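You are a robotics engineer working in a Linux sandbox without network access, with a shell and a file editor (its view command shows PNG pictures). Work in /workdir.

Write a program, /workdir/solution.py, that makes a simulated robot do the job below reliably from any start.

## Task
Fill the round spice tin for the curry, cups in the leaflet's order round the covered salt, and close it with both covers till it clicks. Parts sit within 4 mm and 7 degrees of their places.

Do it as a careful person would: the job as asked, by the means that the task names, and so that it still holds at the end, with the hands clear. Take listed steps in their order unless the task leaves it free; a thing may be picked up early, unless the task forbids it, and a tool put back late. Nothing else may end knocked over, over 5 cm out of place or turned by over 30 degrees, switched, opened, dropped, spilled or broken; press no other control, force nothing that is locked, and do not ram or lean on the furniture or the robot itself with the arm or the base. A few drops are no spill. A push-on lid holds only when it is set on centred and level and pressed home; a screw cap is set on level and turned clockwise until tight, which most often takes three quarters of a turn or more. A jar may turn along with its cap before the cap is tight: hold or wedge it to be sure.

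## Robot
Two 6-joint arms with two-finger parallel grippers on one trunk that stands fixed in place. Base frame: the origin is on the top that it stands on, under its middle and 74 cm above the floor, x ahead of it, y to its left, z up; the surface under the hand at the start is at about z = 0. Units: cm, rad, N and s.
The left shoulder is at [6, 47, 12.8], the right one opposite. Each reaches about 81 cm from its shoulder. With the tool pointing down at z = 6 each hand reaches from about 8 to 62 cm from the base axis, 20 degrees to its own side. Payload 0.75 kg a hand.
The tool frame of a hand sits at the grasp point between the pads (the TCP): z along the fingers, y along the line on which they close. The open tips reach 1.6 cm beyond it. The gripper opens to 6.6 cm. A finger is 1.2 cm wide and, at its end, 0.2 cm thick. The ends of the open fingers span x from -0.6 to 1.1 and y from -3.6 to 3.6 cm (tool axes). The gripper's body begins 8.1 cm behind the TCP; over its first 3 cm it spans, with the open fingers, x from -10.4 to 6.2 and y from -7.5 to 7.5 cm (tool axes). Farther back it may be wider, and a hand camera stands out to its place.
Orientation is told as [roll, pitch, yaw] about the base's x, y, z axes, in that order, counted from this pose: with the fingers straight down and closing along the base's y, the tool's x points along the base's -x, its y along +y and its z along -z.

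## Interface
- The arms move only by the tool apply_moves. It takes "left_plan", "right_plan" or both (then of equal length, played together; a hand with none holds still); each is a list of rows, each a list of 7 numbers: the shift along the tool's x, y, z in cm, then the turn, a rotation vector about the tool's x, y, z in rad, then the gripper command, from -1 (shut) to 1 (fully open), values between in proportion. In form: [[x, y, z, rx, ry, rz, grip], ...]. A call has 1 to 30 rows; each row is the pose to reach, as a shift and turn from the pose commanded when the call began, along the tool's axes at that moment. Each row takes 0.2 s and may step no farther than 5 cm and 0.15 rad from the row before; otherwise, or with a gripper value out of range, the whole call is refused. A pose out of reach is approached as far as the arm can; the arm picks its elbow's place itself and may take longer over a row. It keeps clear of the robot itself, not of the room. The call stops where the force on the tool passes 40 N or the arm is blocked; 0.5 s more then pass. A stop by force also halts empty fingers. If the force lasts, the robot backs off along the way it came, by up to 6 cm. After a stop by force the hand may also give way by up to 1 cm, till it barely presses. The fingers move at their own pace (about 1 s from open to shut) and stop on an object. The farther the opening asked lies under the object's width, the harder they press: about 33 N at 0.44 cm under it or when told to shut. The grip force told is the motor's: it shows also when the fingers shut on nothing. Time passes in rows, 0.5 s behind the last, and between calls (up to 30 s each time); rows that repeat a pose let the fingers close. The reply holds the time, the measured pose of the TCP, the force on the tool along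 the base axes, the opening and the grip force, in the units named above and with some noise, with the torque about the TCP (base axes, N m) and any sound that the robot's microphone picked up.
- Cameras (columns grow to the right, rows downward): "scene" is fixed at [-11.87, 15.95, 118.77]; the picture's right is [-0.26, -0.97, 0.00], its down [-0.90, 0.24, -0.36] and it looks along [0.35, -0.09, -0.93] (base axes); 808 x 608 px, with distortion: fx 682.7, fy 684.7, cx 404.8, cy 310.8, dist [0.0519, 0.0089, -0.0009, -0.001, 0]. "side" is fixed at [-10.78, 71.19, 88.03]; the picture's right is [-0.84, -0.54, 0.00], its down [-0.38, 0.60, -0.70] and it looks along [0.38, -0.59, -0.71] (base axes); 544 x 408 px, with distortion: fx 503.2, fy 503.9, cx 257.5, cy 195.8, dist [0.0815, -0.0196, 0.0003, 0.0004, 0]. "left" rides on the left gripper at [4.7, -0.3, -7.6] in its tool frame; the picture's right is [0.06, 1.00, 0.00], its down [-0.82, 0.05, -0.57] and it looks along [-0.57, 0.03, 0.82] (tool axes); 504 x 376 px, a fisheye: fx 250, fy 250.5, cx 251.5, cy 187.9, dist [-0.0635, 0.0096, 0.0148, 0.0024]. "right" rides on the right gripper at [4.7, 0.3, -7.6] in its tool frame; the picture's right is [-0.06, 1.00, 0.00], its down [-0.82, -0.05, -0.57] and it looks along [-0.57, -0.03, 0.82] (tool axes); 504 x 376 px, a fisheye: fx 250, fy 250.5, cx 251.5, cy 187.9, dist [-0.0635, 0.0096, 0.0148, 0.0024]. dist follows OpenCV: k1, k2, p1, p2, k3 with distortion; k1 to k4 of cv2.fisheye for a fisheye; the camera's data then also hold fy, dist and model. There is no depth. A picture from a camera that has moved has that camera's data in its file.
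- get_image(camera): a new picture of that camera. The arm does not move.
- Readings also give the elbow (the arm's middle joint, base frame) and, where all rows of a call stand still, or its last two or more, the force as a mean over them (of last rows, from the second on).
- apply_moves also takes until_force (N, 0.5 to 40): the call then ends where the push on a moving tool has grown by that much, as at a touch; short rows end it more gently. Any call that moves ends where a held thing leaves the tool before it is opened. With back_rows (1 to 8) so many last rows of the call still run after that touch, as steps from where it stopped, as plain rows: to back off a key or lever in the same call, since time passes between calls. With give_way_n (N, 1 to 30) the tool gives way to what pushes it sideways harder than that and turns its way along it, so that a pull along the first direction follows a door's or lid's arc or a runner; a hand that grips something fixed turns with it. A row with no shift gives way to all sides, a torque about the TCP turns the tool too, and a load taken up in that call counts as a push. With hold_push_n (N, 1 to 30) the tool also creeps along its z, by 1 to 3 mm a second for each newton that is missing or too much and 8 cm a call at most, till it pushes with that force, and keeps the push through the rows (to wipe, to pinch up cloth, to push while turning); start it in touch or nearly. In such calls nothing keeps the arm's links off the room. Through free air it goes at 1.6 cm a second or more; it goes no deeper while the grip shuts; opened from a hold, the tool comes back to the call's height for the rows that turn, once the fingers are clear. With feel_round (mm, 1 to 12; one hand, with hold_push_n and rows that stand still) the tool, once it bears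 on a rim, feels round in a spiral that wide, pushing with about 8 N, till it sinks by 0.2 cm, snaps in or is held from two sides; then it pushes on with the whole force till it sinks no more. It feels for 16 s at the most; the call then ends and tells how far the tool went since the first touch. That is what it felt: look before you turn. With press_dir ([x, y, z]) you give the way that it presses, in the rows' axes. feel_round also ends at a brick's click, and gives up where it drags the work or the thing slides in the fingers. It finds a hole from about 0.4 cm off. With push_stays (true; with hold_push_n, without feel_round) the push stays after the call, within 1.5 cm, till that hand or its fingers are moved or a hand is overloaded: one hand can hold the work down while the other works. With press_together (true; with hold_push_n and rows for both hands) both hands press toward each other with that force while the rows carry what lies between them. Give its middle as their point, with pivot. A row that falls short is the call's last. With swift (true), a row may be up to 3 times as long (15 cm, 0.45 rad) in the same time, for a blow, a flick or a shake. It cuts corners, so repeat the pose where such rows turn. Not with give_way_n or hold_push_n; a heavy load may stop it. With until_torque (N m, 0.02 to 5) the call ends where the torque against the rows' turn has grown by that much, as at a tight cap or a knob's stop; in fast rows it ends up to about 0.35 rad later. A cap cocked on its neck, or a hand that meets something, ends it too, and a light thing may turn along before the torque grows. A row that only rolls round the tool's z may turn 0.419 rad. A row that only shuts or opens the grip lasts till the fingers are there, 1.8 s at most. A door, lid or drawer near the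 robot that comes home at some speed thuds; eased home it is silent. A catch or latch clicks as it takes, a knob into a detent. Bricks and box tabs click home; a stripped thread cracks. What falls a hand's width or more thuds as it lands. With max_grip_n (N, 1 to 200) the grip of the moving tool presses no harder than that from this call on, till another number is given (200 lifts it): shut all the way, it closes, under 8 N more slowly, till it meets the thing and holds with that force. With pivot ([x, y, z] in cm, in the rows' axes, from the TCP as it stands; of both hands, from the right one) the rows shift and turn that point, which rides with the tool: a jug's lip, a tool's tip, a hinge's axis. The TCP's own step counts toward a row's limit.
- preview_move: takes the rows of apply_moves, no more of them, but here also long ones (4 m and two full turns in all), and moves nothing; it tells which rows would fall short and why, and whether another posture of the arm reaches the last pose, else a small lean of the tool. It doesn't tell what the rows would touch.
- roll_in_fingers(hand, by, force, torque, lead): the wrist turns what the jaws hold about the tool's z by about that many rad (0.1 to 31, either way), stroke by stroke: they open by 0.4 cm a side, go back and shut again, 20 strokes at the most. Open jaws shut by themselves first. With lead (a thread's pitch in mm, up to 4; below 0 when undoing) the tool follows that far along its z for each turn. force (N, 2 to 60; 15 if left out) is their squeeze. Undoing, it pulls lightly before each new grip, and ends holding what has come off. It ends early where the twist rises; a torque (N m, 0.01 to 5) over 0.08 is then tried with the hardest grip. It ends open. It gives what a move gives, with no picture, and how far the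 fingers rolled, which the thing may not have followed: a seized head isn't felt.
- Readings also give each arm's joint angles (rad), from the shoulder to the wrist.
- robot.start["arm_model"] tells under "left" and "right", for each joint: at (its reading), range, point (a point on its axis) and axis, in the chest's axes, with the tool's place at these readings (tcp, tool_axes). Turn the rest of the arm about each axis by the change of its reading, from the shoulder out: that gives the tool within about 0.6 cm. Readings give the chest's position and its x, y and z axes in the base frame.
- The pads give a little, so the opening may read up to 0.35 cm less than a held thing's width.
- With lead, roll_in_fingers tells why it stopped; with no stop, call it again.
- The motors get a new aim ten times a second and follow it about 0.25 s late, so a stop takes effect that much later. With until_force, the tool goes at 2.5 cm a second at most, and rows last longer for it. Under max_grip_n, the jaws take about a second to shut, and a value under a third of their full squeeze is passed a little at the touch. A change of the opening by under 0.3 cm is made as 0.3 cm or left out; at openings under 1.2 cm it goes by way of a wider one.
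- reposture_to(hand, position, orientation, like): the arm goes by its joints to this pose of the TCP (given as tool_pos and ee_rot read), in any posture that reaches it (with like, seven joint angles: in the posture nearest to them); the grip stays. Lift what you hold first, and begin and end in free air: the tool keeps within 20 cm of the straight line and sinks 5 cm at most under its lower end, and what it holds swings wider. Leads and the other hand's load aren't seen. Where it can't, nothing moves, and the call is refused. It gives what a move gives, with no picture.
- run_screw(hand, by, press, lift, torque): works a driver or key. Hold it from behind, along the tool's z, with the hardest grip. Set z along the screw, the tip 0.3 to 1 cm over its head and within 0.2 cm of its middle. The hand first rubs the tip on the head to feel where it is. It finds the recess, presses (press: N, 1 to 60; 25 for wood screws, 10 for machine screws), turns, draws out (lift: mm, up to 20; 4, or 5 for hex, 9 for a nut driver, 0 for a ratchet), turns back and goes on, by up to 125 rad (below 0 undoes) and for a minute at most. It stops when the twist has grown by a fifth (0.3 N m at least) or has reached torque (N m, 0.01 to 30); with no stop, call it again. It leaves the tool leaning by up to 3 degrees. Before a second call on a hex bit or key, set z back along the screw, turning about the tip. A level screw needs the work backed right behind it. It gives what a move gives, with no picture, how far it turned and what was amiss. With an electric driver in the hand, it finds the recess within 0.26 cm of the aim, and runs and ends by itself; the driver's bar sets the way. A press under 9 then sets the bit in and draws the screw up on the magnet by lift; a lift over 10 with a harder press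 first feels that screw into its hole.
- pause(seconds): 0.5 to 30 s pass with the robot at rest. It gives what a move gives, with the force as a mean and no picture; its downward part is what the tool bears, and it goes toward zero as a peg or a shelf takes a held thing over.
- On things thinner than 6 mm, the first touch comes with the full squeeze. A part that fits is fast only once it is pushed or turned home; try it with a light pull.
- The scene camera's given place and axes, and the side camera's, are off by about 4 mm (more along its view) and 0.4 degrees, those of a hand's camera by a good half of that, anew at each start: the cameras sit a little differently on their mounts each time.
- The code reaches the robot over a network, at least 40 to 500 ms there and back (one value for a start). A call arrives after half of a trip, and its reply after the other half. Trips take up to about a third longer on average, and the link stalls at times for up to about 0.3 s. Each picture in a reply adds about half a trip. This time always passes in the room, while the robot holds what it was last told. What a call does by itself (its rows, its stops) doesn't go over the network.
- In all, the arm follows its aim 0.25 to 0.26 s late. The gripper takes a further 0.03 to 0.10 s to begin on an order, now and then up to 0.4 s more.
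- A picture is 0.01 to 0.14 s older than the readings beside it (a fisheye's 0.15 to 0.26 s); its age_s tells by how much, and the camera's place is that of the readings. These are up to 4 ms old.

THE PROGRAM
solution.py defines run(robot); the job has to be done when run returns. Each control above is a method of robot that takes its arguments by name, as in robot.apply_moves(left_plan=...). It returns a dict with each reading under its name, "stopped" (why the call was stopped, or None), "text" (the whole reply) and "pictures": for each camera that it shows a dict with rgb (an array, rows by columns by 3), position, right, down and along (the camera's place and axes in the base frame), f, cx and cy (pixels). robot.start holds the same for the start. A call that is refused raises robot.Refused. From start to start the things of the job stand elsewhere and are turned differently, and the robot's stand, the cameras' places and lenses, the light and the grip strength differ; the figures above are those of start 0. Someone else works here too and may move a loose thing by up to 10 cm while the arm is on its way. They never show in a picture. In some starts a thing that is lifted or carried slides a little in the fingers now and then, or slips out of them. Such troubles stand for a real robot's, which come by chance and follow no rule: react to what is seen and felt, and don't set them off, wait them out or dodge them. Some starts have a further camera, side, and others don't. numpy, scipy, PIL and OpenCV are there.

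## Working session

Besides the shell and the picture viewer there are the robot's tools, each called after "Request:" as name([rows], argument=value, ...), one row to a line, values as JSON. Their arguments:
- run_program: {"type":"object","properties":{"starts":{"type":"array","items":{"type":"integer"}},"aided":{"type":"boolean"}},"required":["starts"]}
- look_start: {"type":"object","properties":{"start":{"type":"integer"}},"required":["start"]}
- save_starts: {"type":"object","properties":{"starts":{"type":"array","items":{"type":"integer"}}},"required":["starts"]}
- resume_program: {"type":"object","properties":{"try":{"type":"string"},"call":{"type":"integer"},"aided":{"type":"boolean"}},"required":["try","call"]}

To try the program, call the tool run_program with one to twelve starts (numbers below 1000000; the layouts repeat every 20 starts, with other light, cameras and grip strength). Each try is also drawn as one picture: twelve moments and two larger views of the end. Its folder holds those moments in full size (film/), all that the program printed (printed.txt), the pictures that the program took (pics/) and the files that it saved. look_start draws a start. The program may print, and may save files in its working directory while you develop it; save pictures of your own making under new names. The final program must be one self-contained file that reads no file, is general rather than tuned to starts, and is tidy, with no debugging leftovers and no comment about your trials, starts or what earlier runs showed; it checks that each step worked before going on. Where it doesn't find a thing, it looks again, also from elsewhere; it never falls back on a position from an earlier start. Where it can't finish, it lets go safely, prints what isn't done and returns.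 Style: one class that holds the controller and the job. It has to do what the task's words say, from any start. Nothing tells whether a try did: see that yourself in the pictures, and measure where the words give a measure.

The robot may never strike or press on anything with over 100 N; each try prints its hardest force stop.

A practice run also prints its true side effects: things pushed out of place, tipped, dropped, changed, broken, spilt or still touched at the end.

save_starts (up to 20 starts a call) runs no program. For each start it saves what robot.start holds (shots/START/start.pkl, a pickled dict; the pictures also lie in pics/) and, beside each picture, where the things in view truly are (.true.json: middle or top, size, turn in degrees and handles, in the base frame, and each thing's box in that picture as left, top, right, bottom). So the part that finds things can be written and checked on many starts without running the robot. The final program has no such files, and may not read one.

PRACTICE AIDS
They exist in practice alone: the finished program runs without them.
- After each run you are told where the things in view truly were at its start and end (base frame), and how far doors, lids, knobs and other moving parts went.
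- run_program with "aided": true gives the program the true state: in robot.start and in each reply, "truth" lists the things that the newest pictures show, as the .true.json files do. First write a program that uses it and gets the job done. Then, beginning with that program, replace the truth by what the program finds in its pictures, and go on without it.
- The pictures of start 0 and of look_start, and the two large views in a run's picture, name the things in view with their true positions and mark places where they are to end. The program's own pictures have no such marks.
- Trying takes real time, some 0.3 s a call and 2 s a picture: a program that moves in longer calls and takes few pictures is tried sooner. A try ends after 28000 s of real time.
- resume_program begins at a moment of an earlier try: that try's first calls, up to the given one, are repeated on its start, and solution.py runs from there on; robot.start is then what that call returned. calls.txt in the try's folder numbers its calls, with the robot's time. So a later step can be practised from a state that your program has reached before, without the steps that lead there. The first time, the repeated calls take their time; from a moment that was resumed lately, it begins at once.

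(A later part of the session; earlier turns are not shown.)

```bash
cd /workdir; grep -E -B3 "fell short" runs/014_start1[67]/log.txt | cut -d- -f2- | cut -c1-230 | grep -v TROUBLE; grep -E "PICK cumin" runs/014_start17/log.txt;  grep -E "TROUBLE|MOVED|POSE|RESCUE|EXAMINED|SEATS|RELAY" runs/014_start14/log.txt | cut -c1-170
```

```text
  70  136.2   fine l 1 by [ 0.15 -0.11  0.  ] err [-0.02  0.05 -0.02] [-0.  0.  0.] F [-5.  3.  1.] op 6.57 b [ -5   6 -11  -3   3   1]
  71  138.4   move l 5 by [ 0.02 -0.05 -2.01] err [ 0.44 -0.22  0.21] [-0.3 -0.5  0.4] F [ 1. -1.  4.] op 6.57 b [ 1  8  2 -3 -1 -2]
  72  139.4    TEXT {} ["left hand out of reach, approached as far as the arm can: row 1 (row 1: the arm would meet the robot's body; short by 0.3 cm and 0.0 rad)"] None
-
 169  261.2   move l 7 by [-0.04  0.04 -6.6 ] err [-0.01  0.02 -0.07] [-0.2 -0.1  0.1] F [ 1. -0.  4.] op 6.6 b [ -9   2  -4  15  10 -20]
 170  261.2  look left 1  inn [-0.01 -0.02 -0.08]
 171  262.6    TEXT {} ["left hand out of reach, approached as far as the arm can: row 3 (row 3: the arm would meet the robot's body; short by 0.6 cm and 0.0 rad)"] None
-
 179  278.1  look left 1  inn [-0.05  0.03  0.03]
 180  279.6   fine l 1 by [0.07 0.19 0.  ] err [ 0.01  0.05 -0.16] [0.3 0.  0. ] F [-0. -2.  2.] op 6.6 b [ -7  -3  -4  13   7 -15]
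 181  280.9    TEXT {} ["left hand out of reach, approached as far as the arm can: row 4 (row 4: the arm would meet the robot's body; short by 0.5 cm and 0.0 rad)"] None
-
 195  305.2   fine l 1 by [-0.04  0.26  0.  ] err [ 0.03 -0.21  0.03] [-0.4 -0.  -0. ] F [ 0. -6. -1.] op 6.6 b [ -5  -6   2   7  18 -17]
 196  306.4   fine l 1 by [-0.03  0.21  0.  ] err [ 0.04 -0.03  0.08] [-0.  0. -0.] F [ 1. -7. -1.] op 6.6 b [ -2  -6   5   7  15 -15]
 197  307.6    TEXT {} ["left hand out of reach, approached as far as the arm can: row 3 (row 3: the arm would meet the robot's body; short by 1.2 cm and 0.017 rad)"] None
-
 204  323.9   move l 7 by [-0.23  0.6  -6.9 ] err [0.13 0.01 0.07] [-0.5 -0.3 -0.4] F [ 0. -0.  4.] op 6.6 b [ -2   1   3  11  12 -13]
 205  323.9  look left 1  inn [-0.01  0.01  0.  ]
 206  325.4    TEXT {} ["left hand out of reach, approached as far as the arm can: row 4 (row 4: the arm would meet the robot's body; short by 0.5 cm and 0.0 rad)"] None
 166  252.8 PICK cumin [ 8.62 31.92  0.  ] left cost 1.2 lean -5 shift 0.25 head -115 
 175  269.4 PICK cumin [ 8.62 31.92  0.  ] left cost 1.5 lean -5 shift 0.25 head -115 
 185  287.7 PICK cumin [ 8.62 31.92  0.  ] left cost 1.8 lean -5 shift 0.25 head -115 
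 201  314.1 PICK cumin [ 8.62 31.92  0.  ] left cost 2.1 lean -5 shift 0.25 head -115 
  10   21.9 SEATS -27.5 true -27.0
  13   26.0 MOVED tin [36.4, -6.9, 3.3] [30.3, -13.7, 3.3] 0 -177.0 -177.0
  26   43.0 TROUBLE the tin is not where it was
  42   78.0 SEATS -27.5 true -27.0
  98  159.4 PICK chilli powder [24.43 45.28  0.  ] left cost 1.6 lean 0 shift 0.00 head -5 RELAY [14. -5.  0.]
 129  221.2 TROUBLE stopped in row 6 (right hand): the held thing left the tool; the commanded pose is now the measured one
 141  243.1 EXAMINED chilli powder [13.92 -5.29] True table
 192  317.7 PICK turmeric [41.7  14.08  0.  ] left cost 1.6 lean 0 shift 0.00 head -43 RELAY [14.  0.  0.]
 241  405.5 PICK cumin [24.86 30.7   0.  ] left cost 1.6 lean 0 shift 0.00 head -41 RELAY [14.  0.  0.]
 271  466.2 TROUBLE stopped in row 12 (right hand): the held thing left the tool; the commanded pose is now the measured one
 282  486.6 EXAMINED cumin [13.44  0.5 ] True table
```

```bash
cd /workdir; ls; wc -l src/* dev/*
```

```text
dev
old
pics
runs
shots
solution.py
src
start0
tmp
   320 src/1_head.py
   559 src/2_model.py
   203 src/3_motion.py
   518 src/4_job.py
    20 dev/an1.py
    14 dev/an2.py
    15 dev/an3.py
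    17 dev/an4.py
    19 dev/an5.py
     3 dev/build.sh
    42 dev/cal1.py
    27 dev/cal2.py
    32 dev/col.py
    32 dev/col2.py
    26 dev/col3.py
    35 dev/ctl.py
   125 dev/debug.py
    34 dev/eng.py
    28 dev/exp2.py
    25 dev/exp3.py
    21 dev/exp_fric.py
    39 dev/fing.py
    23 dev/fric.py
    18 dev/held.py
    22 dev/helddata.py
    41 dev/kin.py
    48 dev/leaf.py
     2 dev/mk.sh
    19 dev/plt.py
    42 dev/replay.py
    20 dev/resume.py
    28 dev/stiff.py
    44 dev/sweep.py
    12 dev/t_d2.py
    25 dev/t_disc.py
    28 dev/t_ekf.py
    27 dev/t_held.py
    19 dev/t_knob.py
    14 dev/t_plan.py
    25 dev/t_rings.py
    16 dev/t_seat.py
    36 dev/t_seat2.py
    47 dev/t_seat3.py
    13 dev/t_self.py
    17 dev/truthjob.py
    66 dev/vis.py
    32 dev/x_salt.py
    27 dev/x_salt2.py
    28 dev/x_self.py
  2893 total
```

```bash
cd /workdir; cat src/1_head.py
```

```text
"""Fill the spice tin as its leaflet shows and close it with its covers.

Every part is round, so all measuring is done by fitting known circles to edges in the pictures.
One Kalman filter holds the places of the parts and the errors of the arms and cameras.
Lengths are in cm, angles in rad, and poses are true poses in the base frame unless named "read".
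"""
from collections import Counter
from itertools import product
from types import SimpleNamespace as Record

import cv2
import numpy as np
from scipy.ndimage import gaussian_filter1d
from scipy.optimize import least_squares, linear_sum_assignment
from scipy.spatial.transform import Rotation

HANDS = ("left", "right")
UP = np.array([0.0, 0.0, 1.0])
POINTING_DOWN = np.diag([-1.0, 1.0, -1.0])

# The parts. "ring" is the radius and height of the circle that shows best in pictures.
TIN, SALT, SALT_COVER, FLAT_COVER, DOME = "tin", "salt", "salt cover", "flat cover", "domed cover"
CUPS = (SALT, "curry leaf", "chilli powder", "mustard seed", "turmeric", "cumin", "split gram")
CUP = Record(radius=2.8, body=3.4, height=3.4, ring=(2.745, 3.37), edge="rim", width=5.55, grasp=2.2)
SHAPES = {name: CUP for name in CUPS}
SHAPES[TIN] = Record(radius=10.2, body=6.6, height=6.6, ring=(10.1, 6.53), edge="ridge")
SHAPES[SALT_COVER] = Record(radius=2.8, body=0.6, height=1.9, ring=(2.82, 0.55), edge="outline", width=1.3, grasp=0.95)
SHAPES[FLAT_COVER] = Record(radius=9.8, body=0.4, height=1.7, ring=(9.78, 0.35), edge="outline", width=1.75, grasp=0.8)
SHAPES[DOME] = Record(radius=10.6, body=2.3, height=4.3, ring=(10.45, 1.1), edge="outline", width=2.9, grasp=2.9)
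CLICKING = (SALT_COVER, DOME)
TOLERANCE = 0.4
SEAT_PITCH, SEAT_RADIUS, SEAT_HEIGHT, TIN_FLOOR = 6.3, 3.07, 1.2, 0.4
TIN_BORE, LEDGE_RADIUS, LEDGE_TOP = 10.05, 9.55, 5.4
RESTING_HEIGHT = {**dict.fromkeys(CUPS, TIN_FLOOR), SALT_COVER: 3.3, FLAT_COVER: 5.4, DOME: 5.6}
ENTRY_HEIGHT = {**dict.fromkeys(CUPS, 1.3), SALT_COVER: 3.8, FLAT_COVER: 6.6, DOME: 6.6}
SET_ON_BELOW = {**dict.fromkeys(CUPS, 0.85), SALT_COVER: 3.6, FLAT_COVER: 5.9, DOME: 6.3}

# The leaflet: a leaning card with a ring of coloured discs, placed by the middle of its lower edge.
LEAFLET = Record(lean=0.548, half_width=21.0, height=26.5, depth=19.5, centre=(7.35, 14.3), pitch=8.18, disc=3.85)

# Colours as log(red, green, blue) relative to the table top.
CUP_COLOURS = {
    SALT: (0.8, 0.53, 0.31), "curry leaf": (-0.55, -0.54, -1.2), "chilli powder": (0.57, -0.82, -1.23),
    "mustard seed": (-0.75, -1.13, -1.36), "turmeric": (0.86, 0.26, -1.52), "cumin": (-0.02, -0.53, -1.07),
    "split gram": (0.66, 0.33, -0.12)}
DISC_COLOURS = {
    SALT: (1.05, 0.78, 0.57), "curry leaf": (-0.04, 0.03, -0.72), "chilli powder": (0.82, -0.54, -0.94),
    "mustard seed": (-0.33, -0.72, -0.92), "turmeric": (1.0, 0.5, -1.15), "cumin": (0.54, 0.0, -0.63),
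    "split gram": (0.99, 0.67, 0.31)}
STEEL, BRASS, BLACK = np.array([0.55, 0.28, 0.0]), (0.45, -0.03, -1.07), (-0.6, -0.85, -1.08)

# How a part looks from any side: circular edges as (radius, height, 1 on top or -1 underneath),
# and circles of even colour on its top as (radius, height, colour).
EDGES = {
    **dict.fromkeys(CUPS, ((2.635, 3.4, 1), (2.775, 3.37, 1), (2.78, 0.2, -1))),
    SALT_COVER: ((2.8, 0.55, 1), (0.64, 1.8, 1)),
    FLAT_COVER: ((9.75, 0.35, 1), (9.55, 0.45, 1), (0.66, 1.72, 1)),
    DOME: ((10.45, 1.1, 1), (1.47, 4.12, 1))}
PATCHES = {
    **{name: ((0.9, 3.3, colour), (1.8, 3.3, np.subtract(colour, 0.2))) for name, colour in CUP_COLOURS.items()},
    SALT_COVER: ((1.9, 0.6, STEEL), (0.3, 1.85, BLACK)),
    FLAT_COVER: ((6.5, 0.3, STEEL), (0.3, 1.65, BRASS)),
    DOME: ((6.5, 1.8, STEEL), (0.7, 4.2, BLACK))}

# The hand, in the tool frame.
TIP = np.array([0.33, -0.07, 1.6])
FULLY_OPEN = 6.6
JOINTS = [0, 1, 3, 4, 5, 6]
WRIST, REACH = 20.0, 59.8
CARRY_HEIGHT = 8.4
GRIP_FORCE = 20
LEANS = np.radians([0, 5, -5, 10, -10, 15, -15, 20, -20, 25, -25, 30, 35, 40])
LEAN_LIMITS = np.radians([-35, 50])
SHIFTS = (0, 0.25, -0.2, 0.5)
RELAY_COST = 1.2
FRICTION_LAG = np.array([0.0015, 0.007, 0.005, 0.001, 0.002, 0.002])
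LAG_BY_REACH = np.array([0, 0.0002, 0, 0, 0, 0])
COMPLIANCE = np.array([6, 3.3, 3, 12, 12, 20]) * 1e-5


class Trouble(Exception):
    """A step did not work."""


def wrap(angle):
    return (angle + np.pi) % (2 * np.pi) - np.pi


def turn(vector):
    """Rotation matrix of a rotation vector."""
    return cv2.Rodrigues(np.array(vector, float))[0]


def turn_vector(matrix):
    return Rotation.from_matrix(matrix).as_rotvec()


def level(angle):
    """Level unit vector with this bearing."""
    return np.array([np.cos(angle), np.sin(angle), 0.0])


def bearing(vector):
    return np.arctan2(vector[1], vector[0])


def tool_axes(heading, lean):
    """Tool axes whose camera faces `heading`, with the fingers leaning that way by `lean`."""
    return turn(heading * UP) @ turn([0, -lean, 0]) @ POINTING_DOWN


def heading_of(axes):
    return bearing(np.cross(axes[:, 1], UP))


def slant_of(up):
    """How far the fingers lean against a part's axis, which is given in the tool frame."""
    return np.arctan2(-up[0], -up[2])


def blend(start, goal, share):
    """The pose that lies this share of the way between two poses."""
    return start[0] + share * (goal[0] - start[0]), turn(share * turn_vector(goal[1] @ start[1].T)) @ start[1]


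def distance(start, goal):
    """Length of the way between two poses; a radian counts as 25 cm."""
    return max(np.linalg.norm(goal[0] - start[0]), 25 * np.linalg.norm(turn_vector(goal[1] @ start[1].T)))


def eased(length, pace):
    """Shares of a way, one for each row, that start and end gently."""
    count = int(np.ceil(length / pace)) + 2
    speeds = np.minimum(1, np.minimum(np.arange(1, count + 1), np.arange(count, 0, -1)) / 3)
    return np.cumsum(speeds) / speeds.sum()


def moved(pose, shift):
    return pose[0] + shift, pose[1]


def unit(vectors):
    return vectors / np.linalg.norm(vectors, axis=-1, keepdims=True)


def corner_gap(first, second):
    """Signed distance from a corner, given the signed distances from its two faces."""
    return np.hypot(np.maximum(first, 0), np.maximum(second, 0)) + np.minimum(np.maximum(first, second), 0)


def circle(radius, height, count):
    angles = np.linspace(0, 2 * np.pi, count, endpoint=False)
    return np.c_[radius * np.cos(angles), radius * np.sin(angles), np.full(count, height)]


def box(xs, ys, zs):
    return np.stack(np.meshgrid(xs, ys, zs, indexing="ij"), -1).reshape(-1, 3).astype(float)


def finger_points(opening, side):
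    """Points on the outer face of one finger, which is a wedge."""
    rows = []
    for back in (0, 0.4, 0.8, 1.2, 1.6, 2, 2.5, 3, 3.5, 4, 4.5, 5, 5.5, 6.2, 7, 9):
        half, thick = min(0.5 + 0.3 * back, 2.8), min(0.2 + 0.43 * back, 2.7)
        rows.append(TIP + box(np.linspace(-half, half, 5), [side * (opening / 2 + thick)], [-back]))
    return np.vstack(rows)


def hand_points(opening):
    """Points on the fingers, the gripper's body, its two camera housings and the wrist."""
    return np.vstack([
        finger_points(opening, -1), finger_points(opening, 1),
        box([-3.4, 0, 3.4], np.linspace(-7.7, 7.7, 9), [-7.7, -13]),
        box([4.3, 6.3], [-1.2, 0, 1.2], [-6.6, -9]),
        box([-6, -7.7, -9.4], [-2.4, 0, 2.4], [-8.1]), box([-11], [-2.4, 0, 2.4], [-10.5, -13]),
        box([-4, 4], [-4, 4], [-20])])


def to_pixels(view, local):
    """Pixels of points that are given in the camera's own axes."""
    k = view.dist
    if view.fisheye:
        off = np.hypot(local[..., 0], local[..., 1]) + 1e-9
        angle = np.arctan2(off, local[..., 2])
        a2 = np.minimum(angle, 1.3) ** 2
        flat = local[..., :2] * (angle * (1 + a2 * (k[0] + a2 * (k[1] + a2 * (k[2] + a2 * k[3])))) / off)[..., None]
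    else:
        flat = local[..., :2] / np.maximum(local[..., 2:], 1.0)
        x, y = flat[..., 0], flat[..., 1]
        r2 = x * x + y * y
        gain = 1 + r2 * (k[0] + r2 * (k[1] + r2 * k[4]))
        flat = np.stack([x * gain + 2 * k[2] * x * y + k[3] * (r2 + 2 * x * x),
                         y * gain + k[2] * (r2 + 2 * y * y) + 2 * k[3] * x * y], -1)
    return np.clip(flat * view.focal + view.centre, -4000, 4000)


def project(view, points):
    return to_pixels(view, (points - view.place) @ view.axes)


def sample(image, pixels, smooth=cv2.INTER_LINEAR):
    """Values of an image at an array of pixels; zero outside it."""
    grid = pixels.reshape(-1, pixels.shape[-2], 2).astype(np.float32)
    return cv2.remap(image, grid, None, smooth).reshape(pixels.shape[:-1] + image.shape[2:])


def edge_field(view, blur):
    """Directions of the edges as doubled angles, so that all clear edges count alike, and where they show."""
    down, across = np.gradient(cv2.GaussianBlur(view.colour, (0, 0), blur), axis=(0, 1))
    doubled = ((across + 1j * down) ** 2).sum(2) / ((across ** 2 + down ** 2).sum(2) + 0.0016 / blur)
    return np.float32(np.dstack([doubled.real, doubled.imag, np.ones(doubled.shape)]) * view.clear[..., None])


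def part_frames(view, places, ups):
    """Axes for many poses of a round part, with x towards the camera, and the camera's x and z in them."""
    eye = view.place - places
    above = (eye * ups).sum(1, keepdims=True)
    away = np.linalg.norm(eye - above * ups, axis=1, keepdims=True) + 1e-6
    front = (eye - above * ups) / away
    return np.stack([front, np.cross(ups, front), ups], 1), away, above


def edge_support(view, field, name, places, ups, count):
    """For many poses of a part: how much of its edges a picture bears out, and how much of them it could."""
    frames, away, above = part_frames(view, places, ups)
    total = 0
    for radius, height, face in EDGES[name]:
        ring = circle(radius, height, count)
        pixels = project(view, places[:, None] + ring @ frames)
        along = (np.roll(pixels, 1, 1) - np.roll(pixels, -1, 1)) @ [1, 1j]
        along = along ** 2 / (np.abs(along) ** 2 + 1e-9)
        shown = (face * (above - height) > 0) | (ring[:, 0] * away > radius ** 2)
        edges = sample(field, pixels) * shown[..., None] * min(1, radius / 2) / count
        total += np.array([-(edges[..., 0] * along.real + edges[..., 1] * along.imag).sum(1), edges[..., 2].sum(1)])
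    return total


def colour_support(view, name, places, ups):
    """The same for the colours of its top, where that faces the camera."""
    frames, away, above = part_frames(view, places, ups)
    total = 0
    for radius, height, colour in PATCHES[name]:
        facing = np.clip(2.5 * (above - height) / np.hypot(away, above - height), 0, 1)[:, 0]
        pixels = project(view, places[:, None] + circle(radius, height, 6) @ frames)
        shown = sample(view.clear, pixels, cv2.INTER_NEAREST)
        alike = np.exp(-(colour_distance(sample(view.colour, pixels), colour) / 0.28) ** 2)
        total += np.array([((2 * alike - 1) * shown).mean(1), shown.mean(1)]) * facing
    return total


def climb(score, starts, spreads, rounds):
    """Improve the best of these guesses by ever smaller random steps. Returns those that remain, the best first."""
    random, scores = np.random.default_rng(0), score(starts)
    for step in range(rounds):
        parents = starts[np.argsort(-scores)[:max(256 >> step, 8)]]
        steps = random.normal(size=(len(parents), 2048 // len(parents), len(spreads))) * spreads * 0.65 ** step
        steps[:, 0] = 0
        trials = parents[:, None] + steps
        scores = score(trials.reshape(-1, len(spreads))).reshape(len(parents), -1)
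        starts, scores = trials[np.arange(len(parents)), scores.argmax(1)], scores.max(1)
    return starts[np.argsort(-scores)]


def outward_normals(pixels, inside, closed=True):
    along = np.roll(pixels, -1, 0) - np.roll(pixels, 1, 0) if closed else np.gradient(pixels, axis=0)
    normals = np.c_[along[:, 1], -along[:, 0]]
    normals /= np.linalg.norm(normals, axis=1, keepdims=True) + 1e-9
    return normals if np.sum((pixels - inside) * normals) > 0 else -normals


def find_edges(view, pixels, normals, reach, kind, on_table=False):
    """Search along the normals for an edge. Returns the edge pixels and which of them are real.

    A "ridge" is a thin bright line, an "outline" is brighter inside, a "finger" is dark inside,
    and a "rim" is a ridge or else any change of colour.
    Where on_table holds, the table has to show outside the edge and not inside it.
    """
    step = 0.25 if reach < 6 else 0.5
    margin = int(5 / step)
    offsets = np.arange(-int(reach / step) - margin, int(reach / step) + margin + 1) * step
    lines = pixels[:, None] + normals[:, None] * offsets[:, None]
    sideways = np.c_[-normals[:, 1], normals[:, 0]][:, None]

    def profile(image):
        return sum(sample(image, lines + sideways * k, cv2.INTER_CUBIC) for k in (-1, 0, 1)) / 3

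    def shifted(values, by):
        return np.roll(values, -int(by / step), 1)

    values = profile({"outline": view.red, "finger": view.bright}.get(kind, view.white))
    if kind in ("ridge", "rim"):
        strength = -gaussian_filter1d(values, 1 / step, order=2, truncate=5) / step ** 2 / 0.02
    else:
        strength = gaussian_filter1d(values, 0.7 / step, order=1) / step / (0.06 if kind == "finger" else -0.025)
    strength /= gaussian_filter1d(values, 1.5 / step) + 20
    if kind == "rim":
        change = np.linalg.norm(gaussian_filter1d(profile(view.colour), 0.6 / step, axis=1, order=1), axis=2) / step
        strength = np.maximum(strength, 1.6 * change / (change + 0.04))
    peaks = (strength >= np.roll(strength, 1, 1)) & (strength > np.roll(strength, -1, 1))
    if kind == "finger":
        peaks &= shifted(values, -3) < 0.62 * view.table.max()
    else:
        peaks &= sample(view.clear, lines, cv2.INTER_NEAREST) > 0
    if np.any(on_table):
        blue = profile(view.blue)
        peaks &= (shifted(blue, 3) > 0.4) & (shifted(blue, -2) < 0.4) | ~on_table[:, None]
    score = np.where(peaks, np.minimum(strength, 4) * (1 - 0.3 * (offsets / reach) ** 2), 0)[:, margin:-margin]
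    best, rows = score.argmax(1) + margin, np.arange(len(pixels))
    before, peak, after = (strength[rows, best + k] for k in (-1, 0, 1))
    fine = np.clip(0.5 * (before - after) / (before - 2 * peak + after - 1e-9), -1, 1)
    return pixels + normals * (offsets[best] + step * fine)[:, None], score.max(1) > 0.8


def colour_distance(colours, reference):
    """Distance between log colours in which the hue counts for more than the brightness."""
    difference = colours - np.asarray(reference, np.float32)
    mean = difference.mean(-1, keepdims=True)
    return np.sqrt(((difference - mean) ** 2).sum(-1) + 0.12 * mean[..., 0] ** 2)
```

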